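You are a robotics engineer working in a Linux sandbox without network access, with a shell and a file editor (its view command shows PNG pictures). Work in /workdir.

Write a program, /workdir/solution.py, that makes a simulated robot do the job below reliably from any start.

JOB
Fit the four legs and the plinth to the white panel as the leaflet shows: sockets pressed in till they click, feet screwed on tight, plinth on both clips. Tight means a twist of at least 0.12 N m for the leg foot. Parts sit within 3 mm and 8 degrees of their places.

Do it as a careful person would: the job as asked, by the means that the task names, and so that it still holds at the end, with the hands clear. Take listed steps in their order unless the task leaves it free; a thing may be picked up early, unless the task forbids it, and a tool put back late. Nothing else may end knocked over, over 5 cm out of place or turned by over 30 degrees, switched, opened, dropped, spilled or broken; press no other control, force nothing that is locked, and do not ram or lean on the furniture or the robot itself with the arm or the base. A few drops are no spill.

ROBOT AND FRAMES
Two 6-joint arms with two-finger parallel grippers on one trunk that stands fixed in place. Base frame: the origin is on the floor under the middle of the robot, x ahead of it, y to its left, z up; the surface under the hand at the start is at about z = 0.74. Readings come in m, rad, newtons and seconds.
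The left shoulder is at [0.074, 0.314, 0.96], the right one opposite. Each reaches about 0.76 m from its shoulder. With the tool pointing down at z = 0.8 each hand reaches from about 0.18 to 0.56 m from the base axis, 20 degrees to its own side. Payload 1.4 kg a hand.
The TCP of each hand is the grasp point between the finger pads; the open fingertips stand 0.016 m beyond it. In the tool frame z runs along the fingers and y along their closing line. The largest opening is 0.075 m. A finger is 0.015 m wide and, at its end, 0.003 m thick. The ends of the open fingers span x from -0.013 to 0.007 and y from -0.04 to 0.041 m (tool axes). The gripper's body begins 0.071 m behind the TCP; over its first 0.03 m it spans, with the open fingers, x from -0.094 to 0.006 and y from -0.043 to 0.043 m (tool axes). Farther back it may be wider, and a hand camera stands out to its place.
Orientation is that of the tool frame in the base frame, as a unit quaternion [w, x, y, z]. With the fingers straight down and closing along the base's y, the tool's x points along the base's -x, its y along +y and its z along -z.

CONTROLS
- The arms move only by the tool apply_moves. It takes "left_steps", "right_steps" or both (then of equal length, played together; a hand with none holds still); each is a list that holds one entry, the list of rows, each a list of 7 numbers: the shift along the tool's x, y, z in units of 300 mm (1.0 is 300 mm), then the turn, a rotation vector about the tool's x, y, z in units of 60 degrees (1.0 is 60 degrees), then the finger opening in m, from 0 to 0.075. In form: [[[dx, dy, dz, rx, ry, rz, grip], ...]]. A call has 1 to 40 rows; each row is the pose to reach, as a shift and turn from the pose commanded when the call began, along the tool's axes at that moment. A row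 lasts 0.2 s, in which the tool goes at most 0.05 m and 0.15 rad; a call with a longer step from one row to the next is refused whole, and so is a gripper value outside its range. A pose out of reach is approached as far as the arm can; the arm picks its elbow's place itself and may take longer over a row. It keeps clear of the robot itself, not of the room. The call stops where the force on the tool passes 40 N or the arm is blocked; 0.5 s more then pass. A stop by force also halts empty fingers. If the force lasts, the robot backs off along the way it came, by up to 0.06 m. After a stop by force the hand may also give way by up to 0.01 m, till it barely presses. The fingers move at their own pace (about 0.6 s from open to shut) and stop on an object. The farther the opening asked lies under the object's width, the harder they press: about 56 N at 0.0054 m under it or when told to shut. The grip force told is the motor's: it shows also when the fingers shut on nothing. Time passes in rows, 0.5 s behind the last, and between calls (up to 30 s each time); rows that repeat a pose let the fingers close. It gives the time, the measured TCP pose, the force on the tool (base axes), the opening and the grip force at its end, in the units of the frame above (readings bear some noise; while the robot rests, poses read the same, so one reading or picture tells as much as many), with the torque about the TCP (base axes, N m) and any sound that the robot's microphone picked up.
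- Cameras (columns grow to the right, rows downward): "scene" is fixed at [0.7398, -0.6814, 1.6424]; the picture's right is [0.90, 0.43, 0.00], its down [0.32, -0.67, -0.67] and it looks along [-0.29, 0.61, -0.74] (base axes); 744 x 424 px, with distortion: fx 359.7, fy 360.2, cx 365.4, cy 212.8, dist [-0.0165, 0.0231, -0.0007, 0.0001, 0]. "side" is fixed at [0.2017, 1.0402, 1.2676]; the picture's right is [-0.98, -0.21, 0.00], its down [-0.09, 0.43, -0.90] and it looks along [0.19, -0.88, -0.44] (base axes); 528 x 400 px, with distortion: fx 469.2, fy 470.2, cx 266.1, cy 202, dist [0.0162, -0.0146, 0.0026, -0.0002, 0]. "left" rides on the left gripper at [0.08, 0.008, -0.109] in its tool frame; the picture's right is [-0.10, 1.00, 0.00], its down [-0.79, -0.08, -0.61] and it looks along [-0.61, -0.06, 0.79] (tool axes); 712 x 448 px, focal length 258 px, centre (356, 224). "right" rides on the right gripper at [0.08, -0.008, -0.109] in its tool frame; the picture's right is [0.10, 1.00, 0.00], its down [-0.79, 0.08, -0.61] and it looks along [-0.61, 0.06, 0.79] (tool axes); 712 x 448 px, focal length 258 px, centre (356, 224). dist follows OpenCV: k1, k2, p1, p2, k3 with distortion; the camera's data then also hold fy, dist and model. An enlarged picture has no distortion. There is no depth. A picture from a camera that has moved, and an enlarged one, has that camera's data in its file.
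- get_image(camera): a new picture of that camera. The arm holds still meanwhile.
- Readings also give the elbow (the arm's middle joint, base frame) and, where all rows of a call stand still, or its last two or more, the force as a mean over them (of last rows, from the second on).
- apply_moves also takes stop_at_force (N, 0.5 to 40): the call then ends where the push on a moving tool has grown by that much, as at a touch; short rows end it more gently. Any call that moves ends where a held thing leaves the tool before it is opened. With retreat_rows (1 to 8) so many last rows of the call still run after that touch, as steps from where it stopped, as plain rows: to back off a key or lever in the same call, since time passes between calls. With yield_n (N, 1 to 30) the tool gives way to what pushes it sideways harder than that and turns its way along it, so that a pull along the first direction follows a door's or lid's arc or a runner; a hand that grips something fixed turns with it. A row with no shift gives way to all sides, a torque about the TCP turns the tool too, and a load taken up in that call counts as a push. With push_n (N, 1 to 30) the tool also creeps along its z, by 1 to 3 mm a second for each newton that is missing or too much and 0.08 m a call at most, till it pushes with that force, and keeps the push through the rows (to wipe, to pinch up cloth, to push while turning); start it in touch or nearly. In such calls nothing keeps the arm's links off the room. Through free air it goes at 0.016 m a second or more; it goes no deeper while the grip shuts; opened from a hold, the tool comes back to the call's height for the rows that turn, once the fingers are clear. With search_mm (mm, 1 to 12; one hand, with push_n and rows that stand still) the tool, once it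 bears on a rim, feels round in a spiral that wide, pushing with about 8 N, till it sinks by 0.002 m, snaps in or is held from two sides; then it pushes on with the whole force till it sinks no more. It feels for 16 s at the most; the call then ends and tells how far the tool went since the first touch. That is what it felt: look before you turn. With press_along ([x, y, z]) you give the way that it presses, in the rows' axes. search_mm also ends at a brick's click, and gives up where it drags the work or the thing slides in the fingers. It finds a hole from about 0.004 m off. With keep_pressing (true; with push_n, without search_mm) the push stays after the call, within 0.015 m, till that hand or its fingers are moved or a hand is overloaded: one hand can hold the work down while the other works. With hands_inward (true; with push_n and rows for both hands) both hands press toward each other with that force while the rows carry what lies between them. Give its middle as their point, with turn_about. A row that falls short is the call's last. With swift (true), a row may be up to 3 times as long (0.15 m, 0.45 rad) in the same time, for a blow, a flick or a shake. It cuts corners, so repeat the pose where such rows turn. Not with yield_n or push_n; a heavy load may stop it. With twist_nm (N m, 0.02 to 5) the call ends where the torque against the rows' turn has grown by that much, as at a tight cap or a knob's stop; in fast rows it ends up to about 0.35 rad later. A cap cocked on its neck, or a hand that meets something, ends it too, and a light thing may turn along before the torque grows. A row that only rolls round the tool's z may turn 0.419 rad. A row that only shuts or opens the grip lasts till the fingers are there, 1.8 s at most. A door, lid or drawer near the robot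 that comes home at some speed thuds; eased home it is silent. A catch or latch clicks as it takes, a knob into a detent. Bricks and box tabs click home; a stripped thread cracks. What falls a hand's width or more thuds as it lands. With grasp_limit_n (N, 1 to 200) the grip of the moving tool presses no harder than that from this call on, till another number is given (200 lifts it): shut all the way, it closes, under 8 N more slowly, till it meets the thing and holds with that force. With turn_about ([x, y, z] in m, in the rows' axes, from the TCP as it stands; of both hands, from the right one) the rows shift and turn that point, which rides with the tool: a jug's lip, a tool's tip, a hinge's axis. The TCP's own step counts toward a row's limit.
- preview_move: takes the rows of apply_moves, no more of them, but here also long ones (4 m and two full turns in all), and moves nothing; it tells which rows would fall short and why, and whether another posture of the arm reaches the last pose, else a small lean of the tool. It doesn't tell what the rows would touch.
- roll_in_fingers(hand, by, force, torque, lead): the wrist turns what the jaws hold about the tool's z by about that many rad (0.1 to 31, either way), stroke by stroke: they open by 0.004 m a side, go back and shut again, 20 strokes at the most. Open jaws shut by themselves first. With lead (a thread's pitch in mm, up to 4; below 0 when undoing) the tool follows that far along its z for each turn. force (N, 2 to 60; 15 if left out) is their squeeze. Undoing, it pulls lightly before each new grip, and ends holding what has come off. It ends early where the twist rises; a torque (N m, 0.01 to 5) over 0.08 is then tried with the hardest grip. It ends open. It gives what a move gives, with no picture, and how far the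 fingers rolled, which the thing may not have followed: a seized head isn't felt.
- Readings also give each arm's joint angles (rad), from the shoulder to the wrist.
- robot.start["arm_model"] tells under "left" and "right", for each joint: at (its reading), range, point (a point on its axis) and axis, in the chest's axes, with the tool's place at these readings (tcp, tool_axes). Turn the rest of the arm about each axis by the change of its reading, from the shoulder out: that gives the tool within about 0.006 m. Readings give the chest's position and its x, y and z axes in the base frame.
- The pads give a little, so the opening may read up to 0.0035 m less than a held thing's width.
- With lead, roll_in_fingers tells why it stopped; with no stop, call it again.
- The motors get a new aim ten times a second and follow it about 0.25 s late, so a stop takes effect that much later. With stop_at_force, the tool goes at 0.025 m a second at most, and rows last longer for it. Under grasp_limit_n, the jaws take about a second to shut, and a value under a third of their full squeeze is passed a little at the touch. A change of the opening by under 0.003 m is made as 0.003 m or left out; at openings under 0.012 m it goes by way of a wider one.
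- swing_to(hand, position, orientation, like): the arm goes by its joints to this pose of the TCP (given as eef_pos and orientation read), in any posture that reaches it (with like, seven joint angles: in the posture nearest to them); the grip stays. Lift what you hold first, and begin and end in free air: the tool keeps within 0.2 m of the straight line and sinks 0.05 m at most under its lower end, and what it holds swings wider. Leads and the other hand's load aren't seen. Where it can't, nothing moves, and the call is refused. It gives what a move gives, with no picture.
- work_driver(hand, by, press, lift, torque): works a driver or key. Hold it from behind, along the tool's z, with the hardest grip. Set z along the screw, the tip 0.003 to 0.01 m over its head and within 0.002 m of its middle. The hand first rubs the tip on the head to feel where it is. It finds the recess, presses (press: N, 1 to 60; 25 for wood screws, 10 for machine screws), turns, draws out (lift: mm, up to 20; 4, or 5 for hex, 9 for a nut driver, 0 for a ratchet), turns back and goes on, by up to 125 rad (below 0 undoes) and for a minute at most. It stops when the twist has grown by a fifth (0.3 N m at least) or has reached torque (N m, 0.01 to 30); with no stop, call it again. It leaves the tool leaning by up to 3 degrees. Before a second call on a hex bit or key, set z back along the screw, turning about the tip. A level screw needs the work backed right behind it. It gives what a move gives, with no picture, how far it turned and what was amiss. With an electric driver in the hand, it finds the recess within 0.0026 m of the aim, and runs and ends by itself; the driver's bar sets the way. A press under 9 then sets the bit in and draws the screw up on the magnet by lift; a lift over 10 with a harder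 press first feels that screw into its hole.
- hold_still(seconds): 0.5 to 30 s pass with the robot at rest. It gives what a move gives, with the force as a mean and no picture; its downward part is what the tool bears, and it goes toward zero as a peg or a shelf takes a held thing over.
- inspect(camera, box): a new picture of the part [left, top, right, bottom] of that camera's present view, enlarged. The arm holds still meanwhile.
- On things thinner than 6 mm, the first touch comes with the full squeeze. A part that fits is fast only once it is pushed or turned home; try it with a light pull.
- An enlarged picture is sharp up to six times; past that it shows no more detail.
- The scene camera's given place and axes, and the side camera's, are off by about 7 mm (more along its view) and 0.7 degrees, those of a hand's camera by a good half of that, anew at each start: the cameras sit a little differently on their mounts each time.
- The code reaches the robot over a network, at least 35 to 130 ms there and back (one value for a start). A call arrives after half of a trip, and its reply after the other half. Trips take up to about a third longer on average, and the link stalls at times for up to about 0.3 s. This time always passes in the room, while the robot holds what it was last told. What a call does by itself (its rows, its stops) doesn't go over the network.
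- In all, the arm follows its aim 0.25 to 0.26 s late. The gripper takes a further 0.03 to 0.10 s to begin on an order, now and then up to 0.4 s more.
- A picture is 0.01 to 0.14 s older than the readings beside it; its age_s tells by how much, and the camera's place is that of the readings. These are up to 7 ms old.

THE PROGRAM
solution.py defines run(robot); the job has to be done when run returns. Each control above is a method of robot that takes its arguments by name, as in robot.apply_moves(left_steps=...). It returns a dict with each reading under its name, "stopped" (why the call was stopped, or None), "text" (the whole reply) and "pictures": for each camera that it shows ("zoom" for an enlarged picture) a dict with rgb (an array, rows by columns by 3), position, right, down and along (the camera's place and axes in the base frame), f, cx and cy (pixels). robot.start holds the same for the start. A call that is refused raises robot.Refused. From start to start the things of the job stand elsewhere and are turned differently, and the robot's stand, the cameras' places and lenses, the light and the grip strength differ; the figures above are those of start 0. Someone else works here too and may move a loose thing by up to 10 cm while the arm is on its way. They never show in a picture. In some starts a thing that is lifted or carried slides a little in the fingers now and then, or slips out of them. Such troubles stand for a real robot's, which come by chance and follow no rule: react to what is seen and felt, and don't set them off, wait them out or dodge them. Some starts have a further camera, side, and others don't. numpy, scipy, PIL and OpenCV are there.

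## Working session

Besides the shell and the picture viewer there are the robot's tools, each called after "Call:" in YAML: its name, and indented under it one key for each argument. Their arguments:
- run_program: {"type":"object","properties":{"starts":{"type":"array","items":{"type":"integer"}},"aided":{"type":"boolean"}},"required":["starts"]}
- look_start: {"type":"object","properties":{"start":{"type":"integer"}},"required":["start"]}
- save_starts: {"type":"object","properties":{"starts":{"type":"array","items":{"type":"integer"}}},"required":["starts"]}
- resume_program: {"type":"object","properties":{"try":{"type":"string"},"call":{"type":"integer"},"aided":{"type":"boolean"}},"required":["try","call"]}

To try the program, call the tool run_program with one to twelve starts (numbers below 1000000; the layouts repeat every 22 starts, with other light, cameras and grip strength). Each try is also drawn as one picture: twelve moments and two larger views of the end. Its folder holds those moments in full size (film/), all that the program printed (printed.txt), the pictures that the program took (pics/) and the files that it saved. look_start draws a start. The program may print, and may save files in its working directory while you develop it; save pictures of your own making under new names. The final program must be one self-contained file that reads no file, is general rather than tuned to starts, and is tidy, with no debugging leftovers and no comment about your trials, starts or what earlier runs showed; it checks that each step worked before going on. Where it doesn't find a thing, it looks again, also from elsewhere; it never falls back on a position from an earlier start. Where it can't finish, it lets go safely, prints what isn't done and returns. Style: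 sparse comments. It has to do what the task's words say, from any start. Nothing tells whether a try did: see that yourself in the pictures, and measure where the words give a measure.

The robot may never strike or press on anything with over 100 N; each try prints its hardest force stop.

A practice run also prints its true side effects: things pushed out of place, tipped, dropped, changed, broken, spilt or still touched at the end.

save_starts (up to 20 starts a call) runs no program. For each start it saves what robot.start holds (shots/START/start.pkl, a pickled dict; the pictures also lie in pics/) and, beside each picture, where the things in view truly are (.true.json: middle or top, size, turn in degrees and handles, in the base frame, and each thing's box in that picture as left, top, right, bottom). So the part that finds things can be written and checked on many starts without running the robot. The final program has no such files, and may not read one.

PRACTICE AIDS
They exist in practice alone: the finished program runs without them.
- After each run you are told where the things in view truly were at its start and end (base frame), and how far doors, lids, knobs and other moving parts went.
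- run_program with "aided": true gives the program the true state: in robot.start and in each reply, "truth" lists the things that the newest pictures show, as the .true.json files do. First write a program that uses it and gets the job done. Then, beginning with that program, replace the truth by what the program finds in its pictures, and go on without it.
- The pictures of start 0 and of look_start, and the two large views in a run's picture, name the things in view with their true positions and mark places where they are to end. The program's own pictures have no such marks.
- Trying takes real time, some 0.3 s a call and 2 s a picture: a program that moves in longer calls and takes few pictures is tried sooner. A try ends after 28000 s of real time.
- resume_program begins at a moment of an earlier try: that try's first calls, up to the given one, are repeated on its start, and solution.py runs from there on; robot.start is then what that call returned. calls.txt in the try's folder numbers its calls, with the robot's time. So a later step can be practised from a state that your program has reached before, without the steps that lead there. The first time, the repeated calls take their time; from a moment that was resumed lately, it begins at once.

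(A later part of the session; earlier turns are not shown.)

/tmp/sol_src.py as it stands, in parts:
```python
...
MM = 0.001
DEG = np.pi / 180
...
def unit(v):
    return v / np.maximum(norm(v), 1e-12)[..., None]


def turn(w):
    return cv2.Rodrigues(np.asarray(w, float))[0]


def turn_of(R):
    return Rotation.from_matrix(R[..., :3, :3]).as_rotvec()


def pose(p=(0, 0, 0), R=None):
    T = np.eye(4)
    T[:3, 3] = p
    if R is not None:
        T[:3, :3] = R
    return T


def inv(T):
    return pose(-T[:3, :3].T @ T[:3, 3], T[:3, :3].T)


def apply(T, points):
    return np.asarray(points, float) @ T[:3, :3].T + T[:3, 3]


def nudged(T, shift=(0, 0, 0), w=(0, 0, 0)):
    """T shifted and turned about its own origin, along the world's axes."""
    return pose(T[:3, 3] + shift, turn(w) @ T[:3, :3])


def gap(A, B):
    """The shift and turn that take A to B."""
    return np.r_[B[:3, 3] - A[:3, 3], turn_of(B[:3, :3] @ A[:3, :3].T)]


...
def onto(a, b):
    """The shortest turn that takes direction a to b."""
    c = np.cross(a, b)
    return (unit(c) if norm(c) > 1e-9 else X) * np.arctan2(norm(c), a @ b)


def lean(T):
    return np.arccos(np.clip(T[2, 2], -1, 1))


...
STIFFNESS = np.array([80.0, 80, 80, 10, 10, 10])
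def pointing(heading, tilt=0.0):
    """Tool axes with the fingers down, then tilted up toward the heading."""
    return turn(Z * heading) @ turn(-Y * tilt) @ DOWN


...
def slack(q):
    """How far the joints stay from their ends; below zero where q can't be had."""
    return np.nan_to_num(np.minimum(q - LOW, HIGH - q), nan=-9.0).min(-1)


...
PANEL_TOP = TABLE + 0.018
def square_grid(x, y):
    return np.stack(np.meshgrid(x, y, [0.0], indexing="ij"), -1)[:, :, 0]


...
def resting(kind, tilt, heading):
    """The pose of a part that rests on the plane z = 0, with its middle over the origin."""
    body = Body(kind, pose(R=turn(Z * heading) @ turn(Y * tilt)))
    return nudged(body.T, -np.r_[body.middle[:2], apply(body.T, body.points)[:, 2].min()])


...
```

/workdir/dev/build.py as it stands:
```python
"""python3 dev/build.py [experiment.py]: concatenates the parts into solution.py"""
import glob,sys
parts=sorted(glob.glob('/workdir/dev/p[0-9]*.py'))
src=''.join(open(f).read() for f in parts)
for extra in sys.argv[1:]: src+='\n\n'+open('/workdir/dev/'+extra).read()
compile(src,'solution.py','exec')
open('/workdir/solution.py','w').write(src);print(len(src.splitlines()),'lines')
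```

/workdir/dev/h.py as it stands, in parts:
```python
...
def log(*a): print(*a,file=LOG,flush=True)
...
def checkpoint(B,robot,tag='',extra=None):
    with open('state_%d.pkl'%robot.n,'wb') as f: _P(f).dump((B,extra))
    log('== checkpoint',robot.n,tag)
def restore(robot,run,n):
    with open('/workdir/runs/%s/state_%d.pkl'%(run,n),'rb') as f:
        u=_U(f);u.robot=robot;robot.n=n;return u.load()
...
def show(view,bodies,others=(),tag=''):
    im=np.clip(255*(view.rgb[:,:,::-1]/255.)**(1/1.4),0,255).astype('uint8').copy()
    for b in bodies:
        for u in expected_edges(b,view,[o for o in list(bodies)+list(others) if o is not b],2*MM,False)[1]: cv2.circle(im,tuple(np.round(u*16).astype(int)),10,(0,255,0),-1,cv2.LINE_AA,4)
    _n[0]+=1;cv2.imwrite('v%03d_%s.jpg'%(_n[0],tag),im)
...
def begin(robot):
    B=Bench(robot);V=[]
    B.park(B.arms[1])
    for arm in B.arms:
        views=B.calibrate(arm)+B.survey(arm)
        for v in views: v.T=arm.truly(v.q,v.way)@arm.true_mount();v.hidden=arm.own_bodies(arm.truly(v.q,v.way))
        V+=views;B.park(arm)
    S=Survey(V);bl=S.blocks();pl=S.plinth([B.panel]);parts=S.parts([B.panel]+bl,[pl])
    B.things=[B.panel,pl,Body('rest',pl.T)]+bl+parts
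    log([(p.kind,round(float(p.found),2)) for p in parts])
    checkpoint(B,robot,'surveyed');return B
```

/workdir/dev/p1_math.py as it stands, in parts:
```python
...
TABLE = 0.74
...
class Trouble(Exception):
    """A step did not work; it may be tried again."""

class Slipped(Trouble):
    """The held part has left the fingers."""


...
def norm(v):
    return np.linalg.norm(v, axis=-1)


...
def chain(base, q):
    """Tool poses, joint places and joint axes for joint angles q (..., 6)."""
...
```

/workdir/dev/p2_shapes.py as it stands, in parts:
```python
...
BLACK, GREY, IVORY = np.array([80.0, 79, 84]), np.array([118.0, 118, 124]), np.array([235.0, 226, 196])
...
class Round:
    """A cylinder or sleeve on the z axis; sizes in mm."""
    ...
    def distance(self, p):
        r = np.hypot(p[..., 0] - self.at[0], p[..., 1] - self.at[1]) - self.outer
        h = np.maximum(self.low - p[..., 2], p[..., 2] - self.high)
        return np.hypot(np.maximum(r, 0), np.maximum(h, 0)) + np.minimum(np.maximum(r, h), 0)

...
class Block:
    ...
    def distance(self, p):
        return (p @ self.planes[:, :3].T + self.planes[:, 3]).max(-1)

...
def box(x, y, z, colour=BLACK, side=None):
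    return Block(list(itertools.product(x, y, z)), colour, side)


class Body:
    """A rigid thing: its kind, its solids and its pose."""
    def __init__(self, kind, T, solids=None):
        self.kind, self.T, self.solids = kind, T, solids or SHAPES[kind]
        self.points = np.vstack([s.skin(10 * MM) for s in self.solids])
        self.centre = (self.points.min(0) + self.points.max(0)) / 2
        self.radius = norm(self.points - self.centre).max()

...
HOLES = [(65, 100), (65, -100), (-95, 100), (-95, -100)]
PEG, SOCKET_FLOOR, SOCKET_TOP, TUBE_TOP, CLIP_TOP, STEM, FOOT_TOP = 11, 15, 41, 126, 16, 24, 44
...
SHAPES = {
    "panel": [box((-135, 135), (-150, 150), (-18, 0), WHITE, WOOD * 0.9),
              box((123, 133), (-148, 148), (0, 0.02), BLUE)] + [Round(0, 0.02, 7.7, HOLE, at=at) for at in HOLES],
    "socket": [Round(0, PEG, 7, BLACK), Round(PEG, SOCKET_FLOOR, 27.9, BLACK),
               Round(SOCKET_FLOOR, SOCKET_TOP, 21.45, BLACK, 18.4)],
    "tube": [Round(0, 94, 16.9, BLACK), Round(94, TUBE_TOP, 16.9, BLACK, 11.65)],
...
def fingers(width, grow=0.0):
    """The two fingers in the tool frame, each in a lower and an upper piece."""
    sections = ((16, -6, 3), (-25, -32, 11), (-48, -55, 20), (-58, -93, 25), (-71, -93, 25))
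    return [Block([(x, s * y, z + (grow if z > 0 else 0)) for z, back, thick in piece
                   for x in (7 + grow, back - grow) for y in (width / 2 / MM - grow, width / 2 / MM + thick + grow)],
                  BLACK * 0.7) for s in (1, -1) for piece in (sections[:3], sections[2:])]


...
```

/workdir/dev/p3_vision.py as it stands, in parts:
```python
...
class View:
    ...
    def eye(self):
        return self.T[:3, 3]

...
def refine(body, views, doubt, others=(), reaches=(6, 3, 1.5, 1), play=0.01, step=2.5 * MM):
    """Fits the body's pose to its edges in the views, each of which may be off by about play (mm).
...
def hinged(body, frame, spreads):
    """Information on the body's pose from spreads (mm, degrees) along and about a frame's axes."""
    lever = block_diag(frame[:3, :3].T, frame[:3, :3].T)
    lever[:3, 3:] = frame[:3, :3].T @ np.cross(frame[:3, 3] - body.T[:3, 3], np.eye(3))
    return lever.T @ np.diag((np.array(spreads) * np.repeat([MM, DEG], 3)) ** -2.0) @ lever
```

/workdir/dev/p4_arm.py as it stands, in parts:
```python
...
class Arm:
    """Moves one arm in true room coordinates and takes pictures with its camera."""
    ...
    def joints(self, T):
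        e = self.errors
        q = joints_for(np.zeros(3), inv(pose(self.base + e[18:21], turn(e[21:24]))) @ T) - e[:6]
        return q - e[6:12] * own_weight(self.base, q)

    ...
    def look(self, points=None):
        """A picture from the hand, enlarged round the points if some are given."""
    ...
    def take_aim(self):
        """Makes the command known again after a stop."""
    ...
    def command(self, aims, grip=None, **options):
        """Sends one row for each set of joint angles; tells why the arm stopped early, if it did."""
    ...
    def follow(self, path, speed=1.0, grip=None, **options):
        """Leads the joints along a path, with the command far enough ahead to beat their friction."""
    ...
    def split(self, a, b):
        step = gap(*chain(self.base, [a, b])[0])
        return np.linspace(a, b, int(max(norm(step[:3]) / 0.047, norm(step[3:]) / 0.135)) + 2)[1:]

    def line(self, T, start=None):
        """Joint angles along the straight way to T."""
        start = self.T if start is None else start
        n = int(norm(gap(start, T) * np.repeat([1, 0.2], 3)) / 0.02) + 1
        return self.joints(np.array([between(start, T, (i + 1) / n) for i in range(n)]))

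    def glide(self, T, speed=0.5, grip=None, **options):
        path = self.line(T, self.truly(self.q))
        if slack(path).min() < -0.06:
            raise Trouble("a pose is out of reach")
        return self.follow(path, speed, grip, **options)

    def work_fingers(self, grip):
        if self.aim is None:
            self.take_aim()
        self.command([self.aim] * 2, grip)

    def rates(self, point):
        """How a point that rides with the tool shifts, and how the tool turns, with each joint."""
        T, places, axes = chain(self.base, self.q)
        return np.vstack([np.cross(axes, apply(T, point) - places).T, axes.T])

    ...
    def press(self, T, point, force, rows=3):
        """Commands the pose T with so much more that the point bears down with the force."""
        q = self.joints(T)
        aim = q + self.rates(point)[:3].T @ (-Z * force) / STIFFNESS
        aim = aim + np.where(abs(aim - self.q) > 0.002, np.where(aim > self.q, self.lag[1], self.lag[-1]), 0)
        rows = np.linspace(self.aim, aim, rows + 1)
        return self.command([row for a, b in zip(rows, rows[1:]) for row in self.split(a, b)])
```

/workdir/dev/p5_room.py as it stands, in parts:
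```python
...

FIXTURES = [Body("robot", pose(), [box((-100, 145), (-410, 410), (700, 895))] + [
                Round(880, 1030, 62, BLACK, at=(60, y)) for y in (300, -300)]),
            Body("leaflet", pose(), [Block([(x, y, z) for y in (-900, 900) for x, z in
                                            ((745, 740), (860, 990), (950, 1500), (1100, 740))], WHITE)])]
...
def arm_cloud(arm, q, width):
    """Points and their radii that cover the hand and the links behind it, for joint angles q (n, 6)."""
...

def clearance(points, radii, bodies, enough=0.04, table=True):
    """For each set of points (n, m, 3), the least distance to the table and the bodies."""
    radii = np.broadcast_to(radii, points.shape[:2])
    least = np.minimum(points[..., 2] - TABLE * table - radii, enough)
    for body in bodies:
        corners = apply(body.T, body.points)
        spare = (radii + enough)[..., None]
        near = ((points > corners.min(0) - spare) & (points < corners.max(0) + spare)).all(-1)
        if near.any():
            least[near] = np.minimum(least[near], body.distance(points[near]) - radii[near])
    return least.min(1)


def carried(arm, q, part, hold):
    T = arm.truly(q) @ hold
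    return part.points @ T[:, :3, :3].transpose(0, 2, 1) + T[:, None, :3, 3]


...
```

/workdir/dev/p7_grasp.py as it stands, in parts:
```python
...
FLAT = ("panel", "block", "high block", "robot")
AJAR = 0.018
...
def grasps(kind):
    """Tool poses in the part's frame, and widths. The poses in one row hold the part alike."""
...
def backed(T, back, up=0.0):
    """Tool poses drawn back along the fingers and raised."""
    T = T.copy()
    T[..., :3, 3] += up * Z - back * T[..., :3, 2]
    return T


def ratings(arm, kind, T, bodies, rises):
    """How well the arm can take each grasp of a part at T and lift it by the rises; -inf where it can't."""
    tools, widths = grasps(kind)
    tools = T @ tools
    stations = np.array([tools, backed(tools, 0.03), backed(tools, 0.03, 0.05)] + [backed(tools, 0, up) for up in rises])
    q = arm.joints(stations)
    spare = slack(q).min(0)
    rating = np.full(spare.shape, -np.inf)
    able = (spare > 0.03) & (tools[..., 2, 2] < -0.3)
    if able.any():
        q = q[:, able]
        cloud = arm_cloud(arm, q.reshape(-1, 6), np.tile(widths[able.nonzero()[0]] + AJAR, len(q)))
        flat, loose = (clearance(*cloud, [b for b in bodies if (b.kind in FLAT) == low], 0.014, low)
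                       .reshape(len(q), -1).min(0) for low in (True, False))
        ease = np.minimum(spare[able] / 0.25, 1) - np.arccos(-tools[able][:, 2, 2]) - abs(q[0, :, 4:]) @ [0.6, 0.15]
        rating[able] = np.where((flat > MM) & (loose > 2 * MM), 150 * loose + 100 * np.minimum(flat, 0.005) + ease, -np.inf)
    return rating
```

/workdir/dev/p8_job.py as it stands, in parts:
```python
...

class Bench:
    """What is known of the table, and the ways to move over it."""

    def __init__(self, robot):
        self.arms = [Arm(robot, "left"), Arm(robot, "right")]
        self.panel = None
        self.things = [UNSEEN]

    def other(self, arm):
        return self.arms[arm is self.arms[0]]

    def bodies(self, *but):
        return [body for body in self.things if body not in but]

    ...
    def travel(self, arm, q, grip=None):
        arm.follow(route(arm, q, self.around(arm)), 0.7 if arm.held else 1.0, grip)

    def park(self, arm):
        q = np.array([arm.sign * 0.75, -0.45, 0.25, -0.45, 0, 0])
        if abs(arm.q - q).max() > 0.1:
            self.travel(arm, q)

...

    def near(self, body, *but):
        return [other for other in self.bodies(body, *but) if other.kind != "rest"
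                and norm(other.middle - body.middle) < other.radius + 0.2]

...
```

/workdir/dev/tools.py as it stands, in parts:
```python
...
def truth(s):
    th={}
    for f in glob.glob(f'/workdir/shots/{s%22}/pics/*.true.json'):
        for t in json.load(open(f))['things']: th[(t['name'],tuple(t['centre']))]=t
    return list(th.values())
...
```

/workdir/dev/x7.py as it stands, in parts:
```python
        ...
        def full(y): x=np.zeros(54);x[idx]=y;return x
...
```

```bash
cd /workdir/dev; cat > x21.py <<'E'
from tools import *
class Rb: pass
r=Rb();r.start=pickle.load(open('../shots/2/start.pkl','rb'));A=[Arm(r,'left'),Arm(r,'right')]
import collections
print(collections.Counter((x['centre'][0],x['centre'][1]) for s in range(20) for x in truth(s) if 'end unit' in x['name']))
for px in (.41,.46):
  for py in (-.1,0,.1):
    out=[]
    for off in (0,30,60,90,120):
        ok=[]
        for hd in (90,-90):
          for tilt in range(-70,75,5):
            T=pose([px+.1086,py-off*MM,.758+.127],pointing(hd*DEG,tilt*DEG))
            if slack(A[1].joints(np.array([T,backed(T,0,.035),nudged(T,[.012,0,.035])]))).min()>.03: ok.append((hd,tilt))
        out.append('%d:'%off+' '.join('%d[%d..%d]'%(h,min(t for a,t in ok if a==h),max(t for a,t in ok if a==h)) for h in (90,-90) if any(a==h for a,t in ok)))
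    print(px,py,' | '.join(out))
E
python3 x21.py; grep -h "end unit floor middle" -o ../runs/*/printed.txt | head -1; python3 - <<'E'
import json,glob
for s in range(20):
    th={}
    for f in glob.glob(f'/workdir/shots/{s}/pics/*.true.json'):
        for t in json.load(open(f))['things']: th[(t['name'],tuple(t['centre']))]=t
    print(s,[(t['centre'][:2],t['yaw']) for t in th.values() if 'board' in t['name']],[(t['centre'][:2]) for t in th.values() if 'end unit' in t['name']],end='; ')
E
```

```text
Counter({(0.46, -0.05): 2, (0.46, 0.0): 2, (0.41, 0.0): 1, (0.46, 0.1): 1, (0.41, -0.05): 1, (0.46, -0.1): 1})
0.41 -0.1 0:90[30..70] -90[-70..-15] | 30:90[25..70] -90[-70..-15] | 60:90[25..70] -90[-70..-10] | 90:90[25..65] -90[-70..-10] | 120:90[30..45] -90[-50..-15]
0.41 0 0:90[40..70] | 30:90[35..70] | 60:90[35..70] -90[-60..-20] | 90:90[30..70] -90[-70..-15] | 120:90[30..70] -90[-70..-15]
0.41 0.1 0:90[55..70] | 30:90[50..70] | 60:90[45..70] | 90:90[45..70] | 120:90[40..70]
0.46 -0.1 0:90[60..70] -90[-70..-45] | 30:90[65..70] -90[-70..-50] | 60: | 90: | 120:
0.46 0 0:90[65..70] | 30:90[60..70] -90[-50..-45] | 60:90[60..70] -90[-65..-45] | 90:90[60..70] -90[-70..-45] | 120:90[60..70] -90[-70..-45]
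0.46 0.1 0: | 30:90[70..70] | 60:90[65..70] | 90:90[65..70] | 120:90[60..70]
0 [([0.483, -0.346], 176.0)] []; 1 [([0.51, -0.488], 167.0)] [[0.46, -0.05]]; 2 [([0.455, -0.43], -172.0)] [[0.41, 0.0]]; 3 [([0.495, -0.309], 175.0)] [[0.46, 0.1]]; 4 [([0.415, -0.456], -180.0)] []; 5 [([0.569, -0.392], 177.0)] [[0.46, 0.0]]; 6 [([0.486, -0.499], 165.0)] [[0.41, -0.05]]; 7 [([0.441, -0.384], 178.0)] []; 8 [([0.502, -0.448], -179.0)] [[0.46, -0.05]]; 9 [([0.521, -0.52], 171.0)] [[0.46, -0.1]]; 10 [([0.486, -0.448], -177.0)] []; 11 [([0.496, -0.395], -177.0)] []; 12 [([0.434, -0.375], 176.0)] []; 13 [([0.439, -0.395], -162.0)] []; 14 [([0.543, -0.483], -160.0)] []; 15 [([0.442, -0.525], -169.0)] []; 16 [([0.46, -0.351], 173.0)] []; 17 [([0.587, -0.332], -155.0)] []; 18 [([0.541, -0.424], 177.0)] [[0.46, 0.0]]; 19 [([0.482, -0.495], 175.0)] []; 
```

```bash
cd /workdir/dev; cat > e5.py <<'E'
def run2(robot):
    B,x=restore(robot,'020_start8',82);arm=B.arms[0];p=arm.held
    mouth=x['pn']@pose(np.array([-95,100,0])*MM);tip=arm.hold[:3,3];target=mouth[:3,3]
    R=turn(onto((arm.T@arm.hold)[:3,2],Z))@(arm.T@arm.hold)[:3,:3]
    at=lambda d,w=np.zeros(3):pose(target+d,turn(w)@R)@inv(arm.hold)
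    def st(tag): log(tag,((apply(arm.T,tip)-target)*1e3).round(1),'lean',np.degrees(lean(arm.T@arm.hold)).round(1),'yaw',np.degrees(turn_of((arm.T@arm.hold)[:3,:3]@R.T)[2]).round(1),'F',arm.force)
    def wide(tag):
        v=arm.look();p.T=arm.T@arm.hold;pn=Body('panel',x['pn']);v.hidden.append(Body(p.kind,p.T))
        log(tag,refine(pn,[v],hinged(pn,mouth,[3,3,1,.3,.3,.5]),[],(5,3,1.5,1),step=3*MM)[:2],((pn.T@pose(np.array([-95,100,0])*MM))[:3,3]-target)*1e3,gap(x['pn'],pn.T)[3:]*1e3);show(v,[pn])
    wide('high')
    u=unit((target-arm.base)*[1,1,0]);w=np.cross(Z,u)*8*DEG
    arm.glide(at(-u*.002+Z*.012,w),.4);wide('low');arm.glide(at(-u*.002+Z*.001,w),.15);st('tilt from')
    arm.press(at(-u*.002-Z*.002,w),tip,3);st('  touch')
    for F in (1,2,3):
        if apply(arm.T,tip)[2]-target[2]<-.0035: break
        q=arm.joints(at(-Z*.003,w));aim=q+arm.rates(tip)[:3].T@(-Z*6+u*F)/STIFFNESS
        arm.command(np.linspace(arm.aim,aim,5)[1:]);st('  drag')
    arm.press(at(apply(arm.T,tip)-target-Z*.002),tip,4,5);st('  upright');here=(apply(arm.T,tip)-target)*[1,1,0]
    for F in (6,9,12,15,18,22,26,30,35):
        arm.press(at(here+Z*(apply(arm.T,tip)[2]-target[2]-.001)),tip,F);st('F%d'%F)
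        if 'snap' in arm.reply['text']: break
    arm.press(at(here-Z*.011),tip,0);st('rel');wide('seated')
    T0=arm.T;extra=np.zeros(6)
    for k in range(1,9):
        want=nudged(T0,-X*min(k*.012,.072));arm.command(np.linspace(arm.aim,arm.joints(nudged(want,extra[:3],extra[3:])),5)[1:]);st('pull')
        extra+=.5*gap(arm.T,want)*[1,1,0,1,1,1]
    arm.press(arm.T,tip,0);st('rel');arm.work_fingers(.061);arm.glide(backed(arm.T,.03,.05),.4)
    print(open('log.txt').read())
E
python3 build.py h.py e5.py
```

```text
1353 lines
```

Call:
resume_program:
  try: "020_start8"
  call: 82

```text
start 8: the program ran to its end; ended at 143 s after 26 calls; force stops 0; side effects: none; picture: runs/023_start8/film.png
truly, at the start (base frame, m): leg tube middle [0.435, 0.36, 0.803], turned -158.0 degrees; leg tube middle [0.411, 0.453, 0.803], turned -90.0 degrees; leg tube middle [0.629, 0.066, 0.803], turned 5.0 degrees; leg tube middle [0.628, 0.243, 0.803], turned 64.0 degrees; plinth clip middle [0.629, 0.412, 0.748], turned -169.0 degrees; plinth clip middle [0.545, 0.188, 0.748], turned 114.0 degrees; plinth board middle [0.502, -0.448, 0.82], turned -179.0 degrees; leg socket middle [0.335, 0.315, 0.761], turned -131.0 degrees; leg socket middle [0.301, 0.207, 0.761], turned 61.0 degrees; leg socket middle [0.531, 0.469, 0.76], turned -64.0 degrees; leg socket middle [0.556, 0.273, 0.76], turned 4.0 degrees; leg foot middle [0.421, -0.275, 0.768], turned -89.0 degrees; leg foot middle [0.333, -0.263, 0.762], turned 135.0 degrees; leg foot middle [0.57, -0.312, 0.758], turned 88.0 degrees; leg foot middle [0.666, -0.222, 0.762], turned -4.0 degrees; end unit floor middle [0.46, -0.05, 0.749], turned -90.0 degrees
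truly, at the end (base frame, m): leg tube middle [0.435, 0.36, 0.803], turned -158.0 degrees; leg tube middle [0.411, 0.453, 0.803], turned -90.0 degrees; leg tube middle [0.629, 0.066, 0.803], turned 5.0 degrees; leg tube middle [0.628, 0.243, 0.803], turned 64.0 degrees; plinth clip middle [0.629, 0.412, 0.748], turned -169.0 degrees; plinth clip middle [0.545, 0.188, 0.748], turned 114.0 degrees; plinth board middle [0.502, -0.448, 0.82], turned -179.0 degrees; leg socket middle [0.335, 0.315, 0.761], turned -131.0 degrees; leg socket middle [0.301, 0.207, 0.761], turned 61.0 degrees; leg socket middle [0.295, 0.045, 0.769], turned -84.0 degrees; leg socket middle [0.556, 0.273, 0.76], turned 4.0 degrees; leg foot middle [0.421, -0.275, 0.768], turned -89.0 degrees; leg foot middle [0.333, -0.263, 0.762], turned 135.0 degrees; leg foot middle [0.57, -0.312, 0.758], turned 88.0 degrees; leg foot middle [0.666, -0.222, 0.762], turned -4.0 degrees; end unit floor middle [0.401, -0.044, 0.749], turned -84.0 degrees
high (np.float64(0.754874651810585), 271) [-0.0517 -0.0583 -0.3572] [ 3.6591  1.9003 -0.0029]
low (np.float64(0.8850574712643678), 154) [0.2246 0.1459 0.0035] [ 0.5617  1.3423 -0.8114]
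tilt from [-3.2  1.4  0.7] lean 8.3 yaw -0.2 F [ 1.3 -1.1  1.1]
  touch [-3.1  1.6 -1.1] lean 8.3 yaw -0.2 F [ 1.2 -0.5  5.7]
  drag [-2.9  1.  -1.1] lean 8.2 yaw -0.4 F [-4.3  3.6  6.3]
  drag [ 0.3 -1.4 -3.6] lean 7.8 yaw -0.4 F [-3.7  3.9  4.9]
  upright [-0.6 -1.7 -6.2] lean 0.3 yaw -0.1 F [ 4.1 -3.2  3.7]
F6 [-1.7 -2.1 -8. ] lean 0.4 yaw -0.1 F [ 2.6 -1.5 10.5]
F9 [-1.  -0.8 -8.8] lean 0.3 yaw -0.1 F [ 3.6 -2.4 12.5]
F12 [-1.9 -1.1 -9.6] lean 0.3 yaw -0.1 F [ 1.8 -1.6 14.4]
F15 [ -1.8  -0.7 -10.8] lean 0.3 yaw -0.2 F [ 2.  -1.9 17.1]
  #95 t126 apply_moves  heard: snap
F18 [ -2.7  -0.2 -14.2] lean 0.6 yaw -0.2 F [ 0.   0.1 17.5]
rel [ -0.2  -1.9 -10.9] lean 0.2 yaw -0.2 F [-0.1  1.2 -5.2]
seated (np.float64(0.893491124260355), 151) [-0.5994 -1.577   0.0877] [ 0.4385  2.6454 -3.7687]
pull [ -0.1  -1.9 -10.3] lean 1.7 yaw -0.0 F [ 8.2 -3.5 -0.5]
pull [ -7.5  -3.7 -10.2] lean 2.8 yaw 0.6 F [ 8.6 -3.8 -0.3]
pull [-21.5  -5.5  -9.7] lean 3.0 yaw 0.4 F [10.1 -5.6 -2.9]
pull [-37.2  -7.5 -10. ] lean 2.3 yaw -0.0 F [ 5.7 -1.8 -2.2]
pull [-52.8  -7.1 -10.1] lean 2.0 yaw -0.2 F [ 5.4 -2.4 -3.2]
pull [-68.5  -6.6  -9.9] lean 1.3 yaw -0.2 F [ 7.7 -4.9 -1.2]
pull [-70.1  -6.2 -10. ] lean 1.1 yaw -0.3 F [ 6.7 -3.  -1.6]
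pull [-72.2  -5.7  -9.9] lean 0.8 yaw -0.3 F [ 5.  -3.5 -2.4]
rel [-69.   -5.9 -10. ] lean 1.2 yaw -0.2 F [-1.1  2.5  0.4]
```

```bash
cd /workdir/dev; python3 - <<'E'
s=open('p5_room.py').read()
i=s.index('def clearance(');j=s.index('def carried(')
s=s[:i]+'''def clearance(points, radii, bodies, enough=0.04, table=True):
    """For each set of points (n, m, 3), the least distance to the table and the bodies."""
    radii, flat = np.broadcast_to(radii, points.shape[:2]).ravel(), points.reshape(-1, 3)
    columns, least = flat.T.copy(), np.minimum(flat[:, 2] - TABLE * table - radii, enough)
    for body in bodies:
        corners = apply(body.T, body.points)
        low, high = corners.min(0) - enough, corners.max(0) + enough
        near = np.flatnonzero((columns[1] + radii > low[1]) & (columns[1] - radii < high[1]))
        for k in (2, 0):
            near = near[(columns[k, near] + radii[near] > low[k]) & (columns[k, near] - radii[near] < high[k])]
        if len(near):
            least[near] = np.minimum(least[near], body.distance(flat[near]) - radii[near])
    return least.reshape(points.shape[:2]).min(1)


'''+s[j:]
s=s.replace('''FIXTURES = [Body("robot", pose(), [box((-100, 145), (-410, 410), (700, 895))] + [
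                Round(880, 1030, 62, BLACK, at=(60, y)) for y in (300, -300)]),
''','''FIXTURES = [Body("robot", pose(), [box((-100, 145), (-410, 410), (700, 895))]),
            *(Body("robot", pose(), [Round(880, 1030, 62, BLACK, at=(60, y))]) for y in (300, -300)),
''')
open('p5_room.py','w').write(s)

s=open('p7_grasp.py').read()
i=s.index('def ratings(')
s=s[:i]+'''def ratings(arm, tools, widths, bodies, rises):
    """How well the arm can come to each tool pose with open fingers, and rise from it; -inf where it can't."""
    stations = [tools, backed(tools, 0.03), backed(tools, 0.03, 0.05)] + [backed(tools, 0, up) for up in rises]
    q = arm.joints(np.array(stations))
    spare = slack(q).min(0)
    rating = np.full(spare.shape, -np.inf)
    able = (spare > 0.03) & (tools[..., 2, 2] < -0.3)
    if able.any():
        q = q[:, able]
        cloud = arm_cloud(arm, q.reshape(-1, 6), np.tile(widths[able.nonzero()[0]] + AJAR, len(q)))
        flat, loose = (clearance(*cloud, [body for body in bodies if (body.kind in FLAT) == low], enough, low)
                       .reshape(len(q), -1).min(0) for low, enough in ((True, 0.005), (False, 0.013)))
        ease = np.minimum(spare[able] / 0.25, 1) - np.arccos(-tools[able][:, 2, 2]) - abs(q[0, :, 4:]) @ [0.6, 0.15]
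        rating[able] = np.where((flat > MM) & (loose > 2 * MM), 150 * loose + 100 * flat + ease, -np.inf)
    return rating
'''
open('p7_grasp.py','w').write(s)

s=open('p4_arm.py').read()
i=s.index('    def rates(')
s=s[:i]+'''    # Fine work with the end of the held part.

    @property
    def tip(self):
        return (self.T @ self.hold)[:3, 3]

    def rates(self):
        """How the tip shifts with each joint."""
        T, places, axes = chain(self.base, self.q)
        return np.cross(axes, (T @ self.hold)[:3, 3] - places).T

    def trim(self, target):
        """Turns the wrist, whose steps are the finest, till the shoulder alone would lower the tip onto the target."""
        last = np.zeros(6)
        for _ in range(5):
            J = self.rates()
            onto_level = (np.eye(3) - np.outer(J[:, 1], Z) / J[2, 1])[:2]
            miss = onto_level @ (target - self.tip)
            log("trim", miss * 1e3, (self.tip - target)[2] * 1e3)
            if norm(miss) < 0.5 * MM:
                break
            step, aim = np.zeros(6), self.aim.copy()
            step[3:5] = np.linalg.solve(onto_level @ J[:, 3:5], miss)
            for k in np.flatnonzero(abs(step) > 0.0012):
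                fresh = self.q[k] + step[k] + 0.5 * self.lag[np.sign(step[k])][k]
                aim[k] = aim[k] + step[k] if step[k] * last[k] > 0 else fresh
            self.command(np.linspace(self.aim, aim, 3)[1:])
            last = step

    def lower(self, level):
        """Brings the tip to the level by the shoulder alone."""
        self.follow([self.q + np.eye(6)[1] * (level - self.tip[2]) / self.rates()[2, 1]], 0.2)

    def bear(self, T, force, rows=3):
        """Commands the held part to T, and so much farther that its tip pushes with the force."""
        if self.aim is None:
            self.take_aim()
        aim = self.joints(T @ inv(self.hold)) + self.rates().T @ force / STIFFNESS
        aim += (abs(aim - self.q) > 0.002) * np.where(aim > self.q, self.lag[1], self.lag[-1]) * [1, 1, 1, 0.5, 0.5, 0.5]
        rows = np.linspace(self.aim, aim, rows + 1)
        if slack(aim) < -0.15 or self.command([row for a, b in zip(rows, rows[1:]) for row in self.split(a, b)]):
            raise Trouble("the arm can't press there")

    def heard(self, sound):
        return any(line.startswith("heard") and sound in line for line in self.reply["text"].splitlines())
'''
open('p4_arm.py','w').write(s)
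s=open('p2_shapes.py').read()
s=s.replace('''        self.kind, self.T, self.solids = kind, T, solids or SHAPES[kind]
''','''        self.kind, self.T, self.solids = kind, T, solids or SHAPES[kind]
        self.fitted = False
''')
open('p2_shapes.py','w').write(s)

s=open('p8_job.py').read()
i=s.index('    def near(self')
s=s[:i]+'''    def near(self, body):
        return [other for other in self.bodies(body) if other.kind != "rest"
                and norm(other.middle - body.middle) < other.radius + 0.2]

    def loose(self, kind):
        return [body for body in self.things if body.kind == kind and not body.fitted]

    def close_up(self, arm, *bodies):
        points = np.vstack([apply(body.T, body.points) for body in bodies])
        return arm.look(np.vstack([points + 0.012 * way for way in (X, -X, Y, -Y)]))

    def shift_panel(self, T):
        """Takes note that the panel, with all that is fitted to it, lies at T."""
        change = pose([*T[:2, 3], PANEL_TOP], turn(Z * turn_of(T)[2])) @ inv(self.panel.T)
        for body in self.things:
            if body.fitted or body is self.panel:
                body.T = change @ body.T

    # Planning.

    def options(self, kind, T, rises, *but):
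        """Ratings by arm, grasp and heading for a part at T."""
        tools, widths = grasps(kind)
        return np.array([ratings(arm, T @ tools, widths, self.bodies(*but) + FIXTURES, rises) for arm in self.arms])

    def spots(self, part):
        """A few free places to set the part down: between the arms, and near to each."""
        local = square_grid(np.arange(-0.155, 0.16, 0.02), np.arange(-0.54, 0.55, 0.02)).reshape(-1, 3)
        need = 0.035 if lean(part.T) < 0.8 else part.radius + 0.01
        out = (abs(local[:, :2]) - [0.135, 0.15]).max(1)
        holes = norm(local[:, None, :2] - np.array(HOLES) * MM).min(1)
        points = apply(self.panel.T, local - np.outer(out > 0, Z) * (PANEL_TOP - TABLE))
        room = np.min([body.distance(points + 0.01 * Z) for body in self.bodies(part, self.panel)], 0)
        free = (abs(out) > need - 0.008) & (local[:, 0] - need > -0.195) & (holes > 0.035) & (room > need + 0.012)
        points, cramped = points[free], np.maximum(0.1 - room[free], 0)
        reach = np.array([norm((points - arm.base)[:, :2]) for arm in self.arms])
        chosen = []
        for cost, most in ((reach.max(0), 5), (abs(reach[0] - 0.37), 2), (abs(reach[1] - 0.37), 2)):
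            cost = cost + 1.5 * cramped + 0.1 * norm(points - part.middle)
            for _ in range(most):
                apart = np.all([norm(points - spot) > 0.05 for spot in chosen + [Z * 9]], 0)
                if apart.any():
                    chosen.append(points[apart][cost[apart].argmin()])
        return chosen

    def stopovers(self, part):
        """Poses in which the part can be left to be gripped anew."""
        poses = [resting(part.kind, 0, heading * DEG) for heading in range(0, 360, 30 if part.kind == "clip" else 360)]
        if lean(part.T) > 0.8 and part.kind != "clip":
            poses += [resting(part.kind, LYING[part.kind] * DEG, heading * DEG) for heading in range(0, 360, 45)]
        return [nudged(T, spot) for spot in self.spots(part) for T in poses]

    def plan(self, kind, end):
        """The part to take, the arm, the grasp, and where to set it down first (None if nowhere)."""
        parts = self.loose(kind)
        starts = [self.options(kind, part.T, (0.035,), part) for part in parts]
        best = (-np.inf,)

        def consider(part, start, target, value, stop):
            nonlocal best
            both = np.minimum(start.max(2), target) + 0.1 * (start.max(2) + target)
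            side, k = np.unravel_index(both.argmax(), both.shape)
            if value(both.max()) > best[0]:
                best = value(both.max()), part, self.arms[side], k, start[side, k].argmax(), stop

        for part, start in zip(parts, starts):
            consider(part, start, end, lambda first: first, None)
        if best[0] < 2.3:
            part, start = max(zip(parts, starts), key=lambda pair: pair[1].max() - lean(pair[0].T))
            stops = self.stopovers(part)
            mids = np.array([self.options(kind, T, (0.035,), part).max(2) for T in stops])
            last = np.minimum(mids, end).max((1, 2))
            onward = np.maximum(last, [np.minimum(np.minimum(mids, mid).max((1, 2)), last).max() - 1 for mid in mids])
            for T, mid, rest in zip(stops, mids, onward):
                consider(part, start, mid, lambda first: min(first, 1.2 * rest) + 0.1 * first - 1.5, T)
        if not np.isfinite(best[0]):
            raise Trouble(f"no {kind} can be brought to its place")
        _, part, arm, k, heading, stop = best
        log("plan", kind, "value %.2f" % best[0], arm.side, part.middle, "lean %.0f" % (lean(part.T) / DEG),
            "tilt %.0f" % (np.arccos(-grasps(kind)[0][k, 0, 2, 2]) / DEG), None if stop is None else stop[:3, 3])
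        return part, arm, grasps(kind)[0][k, heading], grasps(kind)[1][k], stop

    def turned(self, arm, T, rises, span=0):
        """The pose T of the held part, turned about its own axis to suit the arm if it is round."""
        if arm.held.kind in ("clip", "plinth"):
            return T
        poses = np.array([T @ pose(R=turn(Z * heading * DEG)) for heading in range(0, 360, 10)])
        rating = ratings(arm, poses[None] @ inv(arm.hold), np.array([arm.width]), self.bodies(arm.held) + FIXTURES, rises)
        rating = ndimage.minimum_filter1d(rating[0], 2 * span + 1, mode="wrap") * (span > 0) + 0 * rating[0] if span else rating[0]
        if not np.isfinite(rating.max()):
            raise Trouble(f"the {arm.held.kind} can't be brought there as it is held")
        return poses[rating.argmax()]

    # Taking and setting down.

    def relook(self, arm, part):
        seen = Body(part.kind, part.T)
        view = self.close_up(arm, part)
        found, count, _ = refine(seen, [view], hinged(seen, pose(seen.middle), [4, 4, 2, 4, 4, 5]),
                                 self.near(part), (7, 5, 3, 1.5, 1))
        log("relook", part.kind, "%.2f" % found, count, (gap(part.T, seen.T) * 1e3).round(1))
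        show(view, [seen], self.near(part), "relook")
        if found < 0.4 or count < 25:
            raise Lost(f"the {part.kind} is not where it was")
        part.T = seen.T

    def take(self, arm, part, tool, width):
        """Takes hold of the part with the tool at this pose in the part's frame."""
        self.travel(arm, arm.joints(backed(part.T @ tool, 0.03, 0.05)), width + AJAR)
        self.relook(arm, part)
        arm.glide(backed(part.T @ tool, 0.03), 0.5)
        arm.glide(part.T @ tool, 0.25)
        miss = gap(part.T @ tool, arm.T)
        arm.work_fingers(0.0)
        log("grasp miss", (miss * 1e3).round(1), "width", arm.width, width)
        if not -0.005 < arm.width - width < 0.003:
            raise Lost(f"the fingers missed the {part.kind}")
        arm.held, arm.hold, arm.span = part, inv(tool), width

    def check_hold(self, arm, view):
        """Measures how the part lies in the fingers."""
        part = arm.held
        part.T = arm.T @ arm.hold
        found, count, _ = refine(part, [view], hinged(part, arm.T, [4, 1.5, 4, 2, 5, 2]), self.near(part),
                                 (6, 4, 2, 1, 0.6, 0.5), step=1.5 * MM)
        log("hold", "%.2f" % found, count, (gap(arm.hold, inv(arm.T) @ part.T) * 1e3).round(1))
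        arm.hold = inv(arm.T) @ part.T

    def let_go(self, arm):
        part, arm.held = arm.held, None
        part.T = arm.T @ arm.hold
        arm.work_fingers(arm.span + AJAR)
        arm.glide(backed(arm.T, 0.03), 0.3)
        arm.glide(backed(arm.T, 0, 0.05), 0.5)

    def set_down(self, arm, T):
        part, T = arm.held, self.turned(arm, T, (0.035,))
        self.travel(arm, arm.joints(nudged(T, 0.035 * Z) @ inv(arm.hold)))
        view = self.close_up(arm, Body(part.kind, arm.T @ arm.hold))
        self.check_hold(arm, view)
        show(view, [part], self.near(part), "down")
        arm.glide(nudged(T, 0.006 * Z) @ inv(arm.hold), 0.3)
        arm.lower(T[2, 3] - 0.003)
        log("set down", (arm.tip - T[:3, 3]) * 1e3)
        self.let_go(arm)

    def fetch(self, kind, end):
        """Gets a part of this kind into a hand that can bring it to its place, by way of stopovers if need be."""
        for _ in range(5):
            part, arm, tool, width, stop = self.plan(kind, end)
            self.park(self.other(arm))
            self.take(arm, part, tool, width)
            arm.glide(nudged(arm.T, 0.035 * Z), 0.2)
            if stop is None:
                return arm
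            self.set_down(arm, stop)
            self.relook(arm, part)
        raise Trouble(f"the {kind} can't be gripped as it has to be")
'''
s=s.replace("ndimage.minimum_filter1d(rating[0], 2 * span + 1, mode=\"wrap\") * (span > 0) + 0 * rating[0] if span else rating[0]","ndimage.minimum_filter1d(rating[0], 2 * span + 1, mode=\"wrap\")")
s=s.replace("class Bench:",'LYING = {"socket": 103, "tube": 90, "foot": 61}\n\n\nclass Bench:')
open('p8_job.py','w').write(s)
s=open('p1_math.py').read()
s=s.replace('''class Slipped(Trouble):
    """The held part has left the fingers."""''','''class Lost(Trouble):
    """A part is not where it was thought to be."""


class Slipped(Lost):
    """The held part has left the fingers."""''')
open('p1_math.py','w').write(s)
E
cat > p9_steps.py <<'E'


# ---------------------------------------------------------------- the steps

SOCKET_LOW = -9.5
TUBE_LOW = SOCKET_LOW + SOCKET_FLOOR
# For each part: what it goes onto, its height over the panel when home, how far it slides there (mm).
SEATS = {"socket": ("panel", SOCKET_LOW, -SOCKET_LOW),
         "tube": ("socket", TUBE_LOW, SOCKET_TOP - SOCKET_FLOOR),
         "clip": ("tube", SOCKET_LOW + SOCKET_TOP, TUBE_TOP + SOCKET_FLOOR - SOCKET_TOP),
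         "foot": ("tube", TUBE_LOW + TUBE_TOP - STEM, STEM)}
HOVER = 0.05


class Job(Bench):
    """The steps of the leaflet."""

    def __init__(self, robot):
        super().__init__(robot)
        self.legs = {hole: {} for hole in HOLES}

    def home(self, kind, hole):
        return self.panel.T @ pose(np.r_[hole, SEATS[kind][1]] * MM)

    def sight_seat(self, arm, kind, hole):
        """Measures the held part and the place where it has to enter; gives that place."""
        under, _, slide = SEATS[kind]
        support = self.panel if under == "panel" else self.legs[hole][under]
        local = np.r_[hole, 0] * MM if under == "panel" else support.points[:, 2].max() * Z
        seen, mouth = Body(under, support.T), support.T @ pose(local)
        arm.held.T = arm.T @ arm.hold
        view = self.close_up(arm, arm.held, Body("mouth", mouth, [Round(-30, 0, 25, BLACK)]))
        self.check_hold(arm, view)
        if under == "panel":
            show(view, [arm.held], [support], "hold")
            view = arm.look()
        view.hidden.append(arm.held)
        spreads = {"panel": [4, 4, 1, 0.3, 0.3, 1], "socket": [4, 4, 1, 0.5, 0.5, 1], "tube": [5, 5, 1, 2, 2, 1]}[under]
        others = [body for body in self.near(support) if body is not arm.held]
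        found, count, _ = refine(seen, [view], hinged(seen, mouth, spreads), others, (8, 5, 3, 1.5, 1, 0.7), step=2 * MM)
        log("seat", under, "%.2f" % found, count, (gap(mouth, seen.T @ pose(local)) * 1e3).round(1))
        view.hidden.pop()
        show(view, [seen, arm.held], others, "seat")
        if found < 0.4 or count < 25:
            raise Trouble(f"the place for the {kind} is not to be seen")
        if under == "panel":
            self.shift_panel(seen.T)
        else:
            support.T = seen.T
        return apply(seen.T, local)

    def enter(self, arm, mouth, R, slant):
        """Gets the held part's end into the mouth. With a slant, its low edge dips in and is drawn to the far wall."""
        out = unit((mouth - arm.base) * [1, 1, 0])
        aside, slanted = np.cross(Z, out), turn(np.cross(Z, out) * slant) @ R
        for along, across in ((0, 0), (-1, 0), (0, 1), (0, -1), (1, 0), (-1.5, 1.5), (-1.5, -1.5), (1.5, 1.5), (1.5, -1.5)):
            target, arc = mouth + 1.5 * MM * ((along - 1.3 * (slant > 0)) * out + across * aside), arm.rates()[:, 1]
            arm.glide(pose(target + 0.006 * arc / arc[2], slanted) @ inv(arm.hold), 0.2)
            arm.trim(target)
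            arm.lower(mouth[2] - 0.006)
            log("  poke", ((arm.tip - mouth) * 1e3).round(1))
            for drag in (0.7, 1.5, 2.5) if slant else (0, 0):
                if arm.tip[2] < mouth[2] - 0.0035:
                    return
                arm.bear(pose(arm.tip - 0.002 * Z, slanted), drag * out - 3 * Z)
                log("  drag", ((arm.tip - mouth) * 1e3).round(1), arm.force)
            if arm.tip[2] < mouth[2] - 0.0035:
                return
            arm.bear(pose(arm.tip, slanted), 0 * Z)
            arm.glide(nudged(arm.T, 0.01 * Z), 0.2)
        raise Trouble(f"the {arm.held.kind} doesn't go in")

    def insert(self, kind, hole, span=0):
        """Fetches a part and slides it into or onto its seat as far as it goes freely."""
        slide = SEATS[kind][2] * MM
        rises = (slide / 2, slide + 0.01, slide + HOVER)
        end = self.options(kind, self.home(kind, hole), rises)
        arm = self.fetch(kind, ndimage.minimum_filter1d(end, 2 * span + 1, mode="wrap").max(2))
        home = self.turned(arm, self.home(kind, hole), rises, span)
        self.travel(arm, arm.joints(nudged(home, (slide + HOVER) * Z) @ inv(arm.hold)))
        mouth, R = self.sight_seat(arm, kind, hole), home[:3, :3]
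        arm.glide(pose(mouth + 0.014 * Z, R) @ inv(arm.hold), 0.3)
        if kind != "foot":
            mouth = self.sight_seat(arm, kind, hole)
        self.enter(arm, mouth, R, 8 * DEG * (kind == "socket"))
        return arm, pose([*arm.tip[:2], mouth[2] - slide], R)

    def finish(self, arm, hole):
        part = arm.held
        arm.bear(arm.T @ arm.hold, 0 * Z)
        self.let_go(arm)
        part.T, part.fitted = self.home(part.kind, hole), True
        self.legs[hole][part.kind] = part
        seen, view = Body(part.kind, part.T), self.close_up(arm, part)
        found, count, _ = refine(seen, [view], hinged(seen, pose(seen.middle), [4, 4, 2, 2, 2, 4]), self.near(part), (6, 4, 2, 1, 0.7))
        log("check", part.kind, "%.2f" % found, count, (gap(part.T, seen.T) * 1e3).round(1))
        show(view, [seen], self.near(part), "check")

    def fit_socket(self, hole):
        arm, home = self.insert("socket", hole)
        for force in (4, 9, 14, 18, 22, 26, 30, 34, 38):
            arm.bear(pose([*home[:2, 3], arm.tip[2] - MM], home[:3, :3]), -force * Z)
            log("  press", force, ((arm.tip - home[:3, 3]) * 1e3).round(1), arm.force)
            if arm.heard("snap"):
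                break
        else:
            raise Trouble("the socket didn't click")
        arm.bear(home, -2 * Z)
        self.finish(arm, hole)

    def fit_tube(self, hole):
        arm, home = self.insert("tube", hole)
        arm.glide(home @ inv(arm.hold), 0.2)
        for force in (4, 10, 16):
            log("  press", ((arm.tip - home[:3, 3]) * 1e3).round(1), arm.force)
            arm.bear(pose([*home[:2, 3], arm.tip[2] - MM], home[:3, :3]), -force * Z)
        log("  press", ((arm.tip - home[:3, 3]) * 1e3).round(1), arm.force)
        arm.bear(home, -2 * Z)
        self.finish(arm, hole)

    def fit_clip(self, hole):
        arm, home = self.insert("clip", hole)
        arm.glide(nudged(home, 0.004 * Z) @ inv(arm.hold), 0.25)
        log("  slid", ((arm.tip - home[:3, 3]) * 1e3).round(1), arm.force)
        arm.lower(home[2, 3] - 0.002)
        log("  down", ((arm.tip - home[:3, 3]) * 1e3).round(1), arm.force)
        self.finish(arm, hole)
E
sed -i 's/B=Bench(robot);V=\[\]/B=Job(robot);V=[]/' h.py
cat > e6.py <<'E'
def run2(robot):
    B=begin(robot)
    for kind in ('socket','tube','clip'):
        for hole in [(65,-100),(65,100),(-95,-100),(-95,100)][:2 if kind=='clip' else 4]:
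            log('#####',kind,hole);getattr(B,'fit_'+kind)(hole);checkpoint(B,robot,kind)
E
python3 build.py h.py e6.py
```

```text
1601 lines
```

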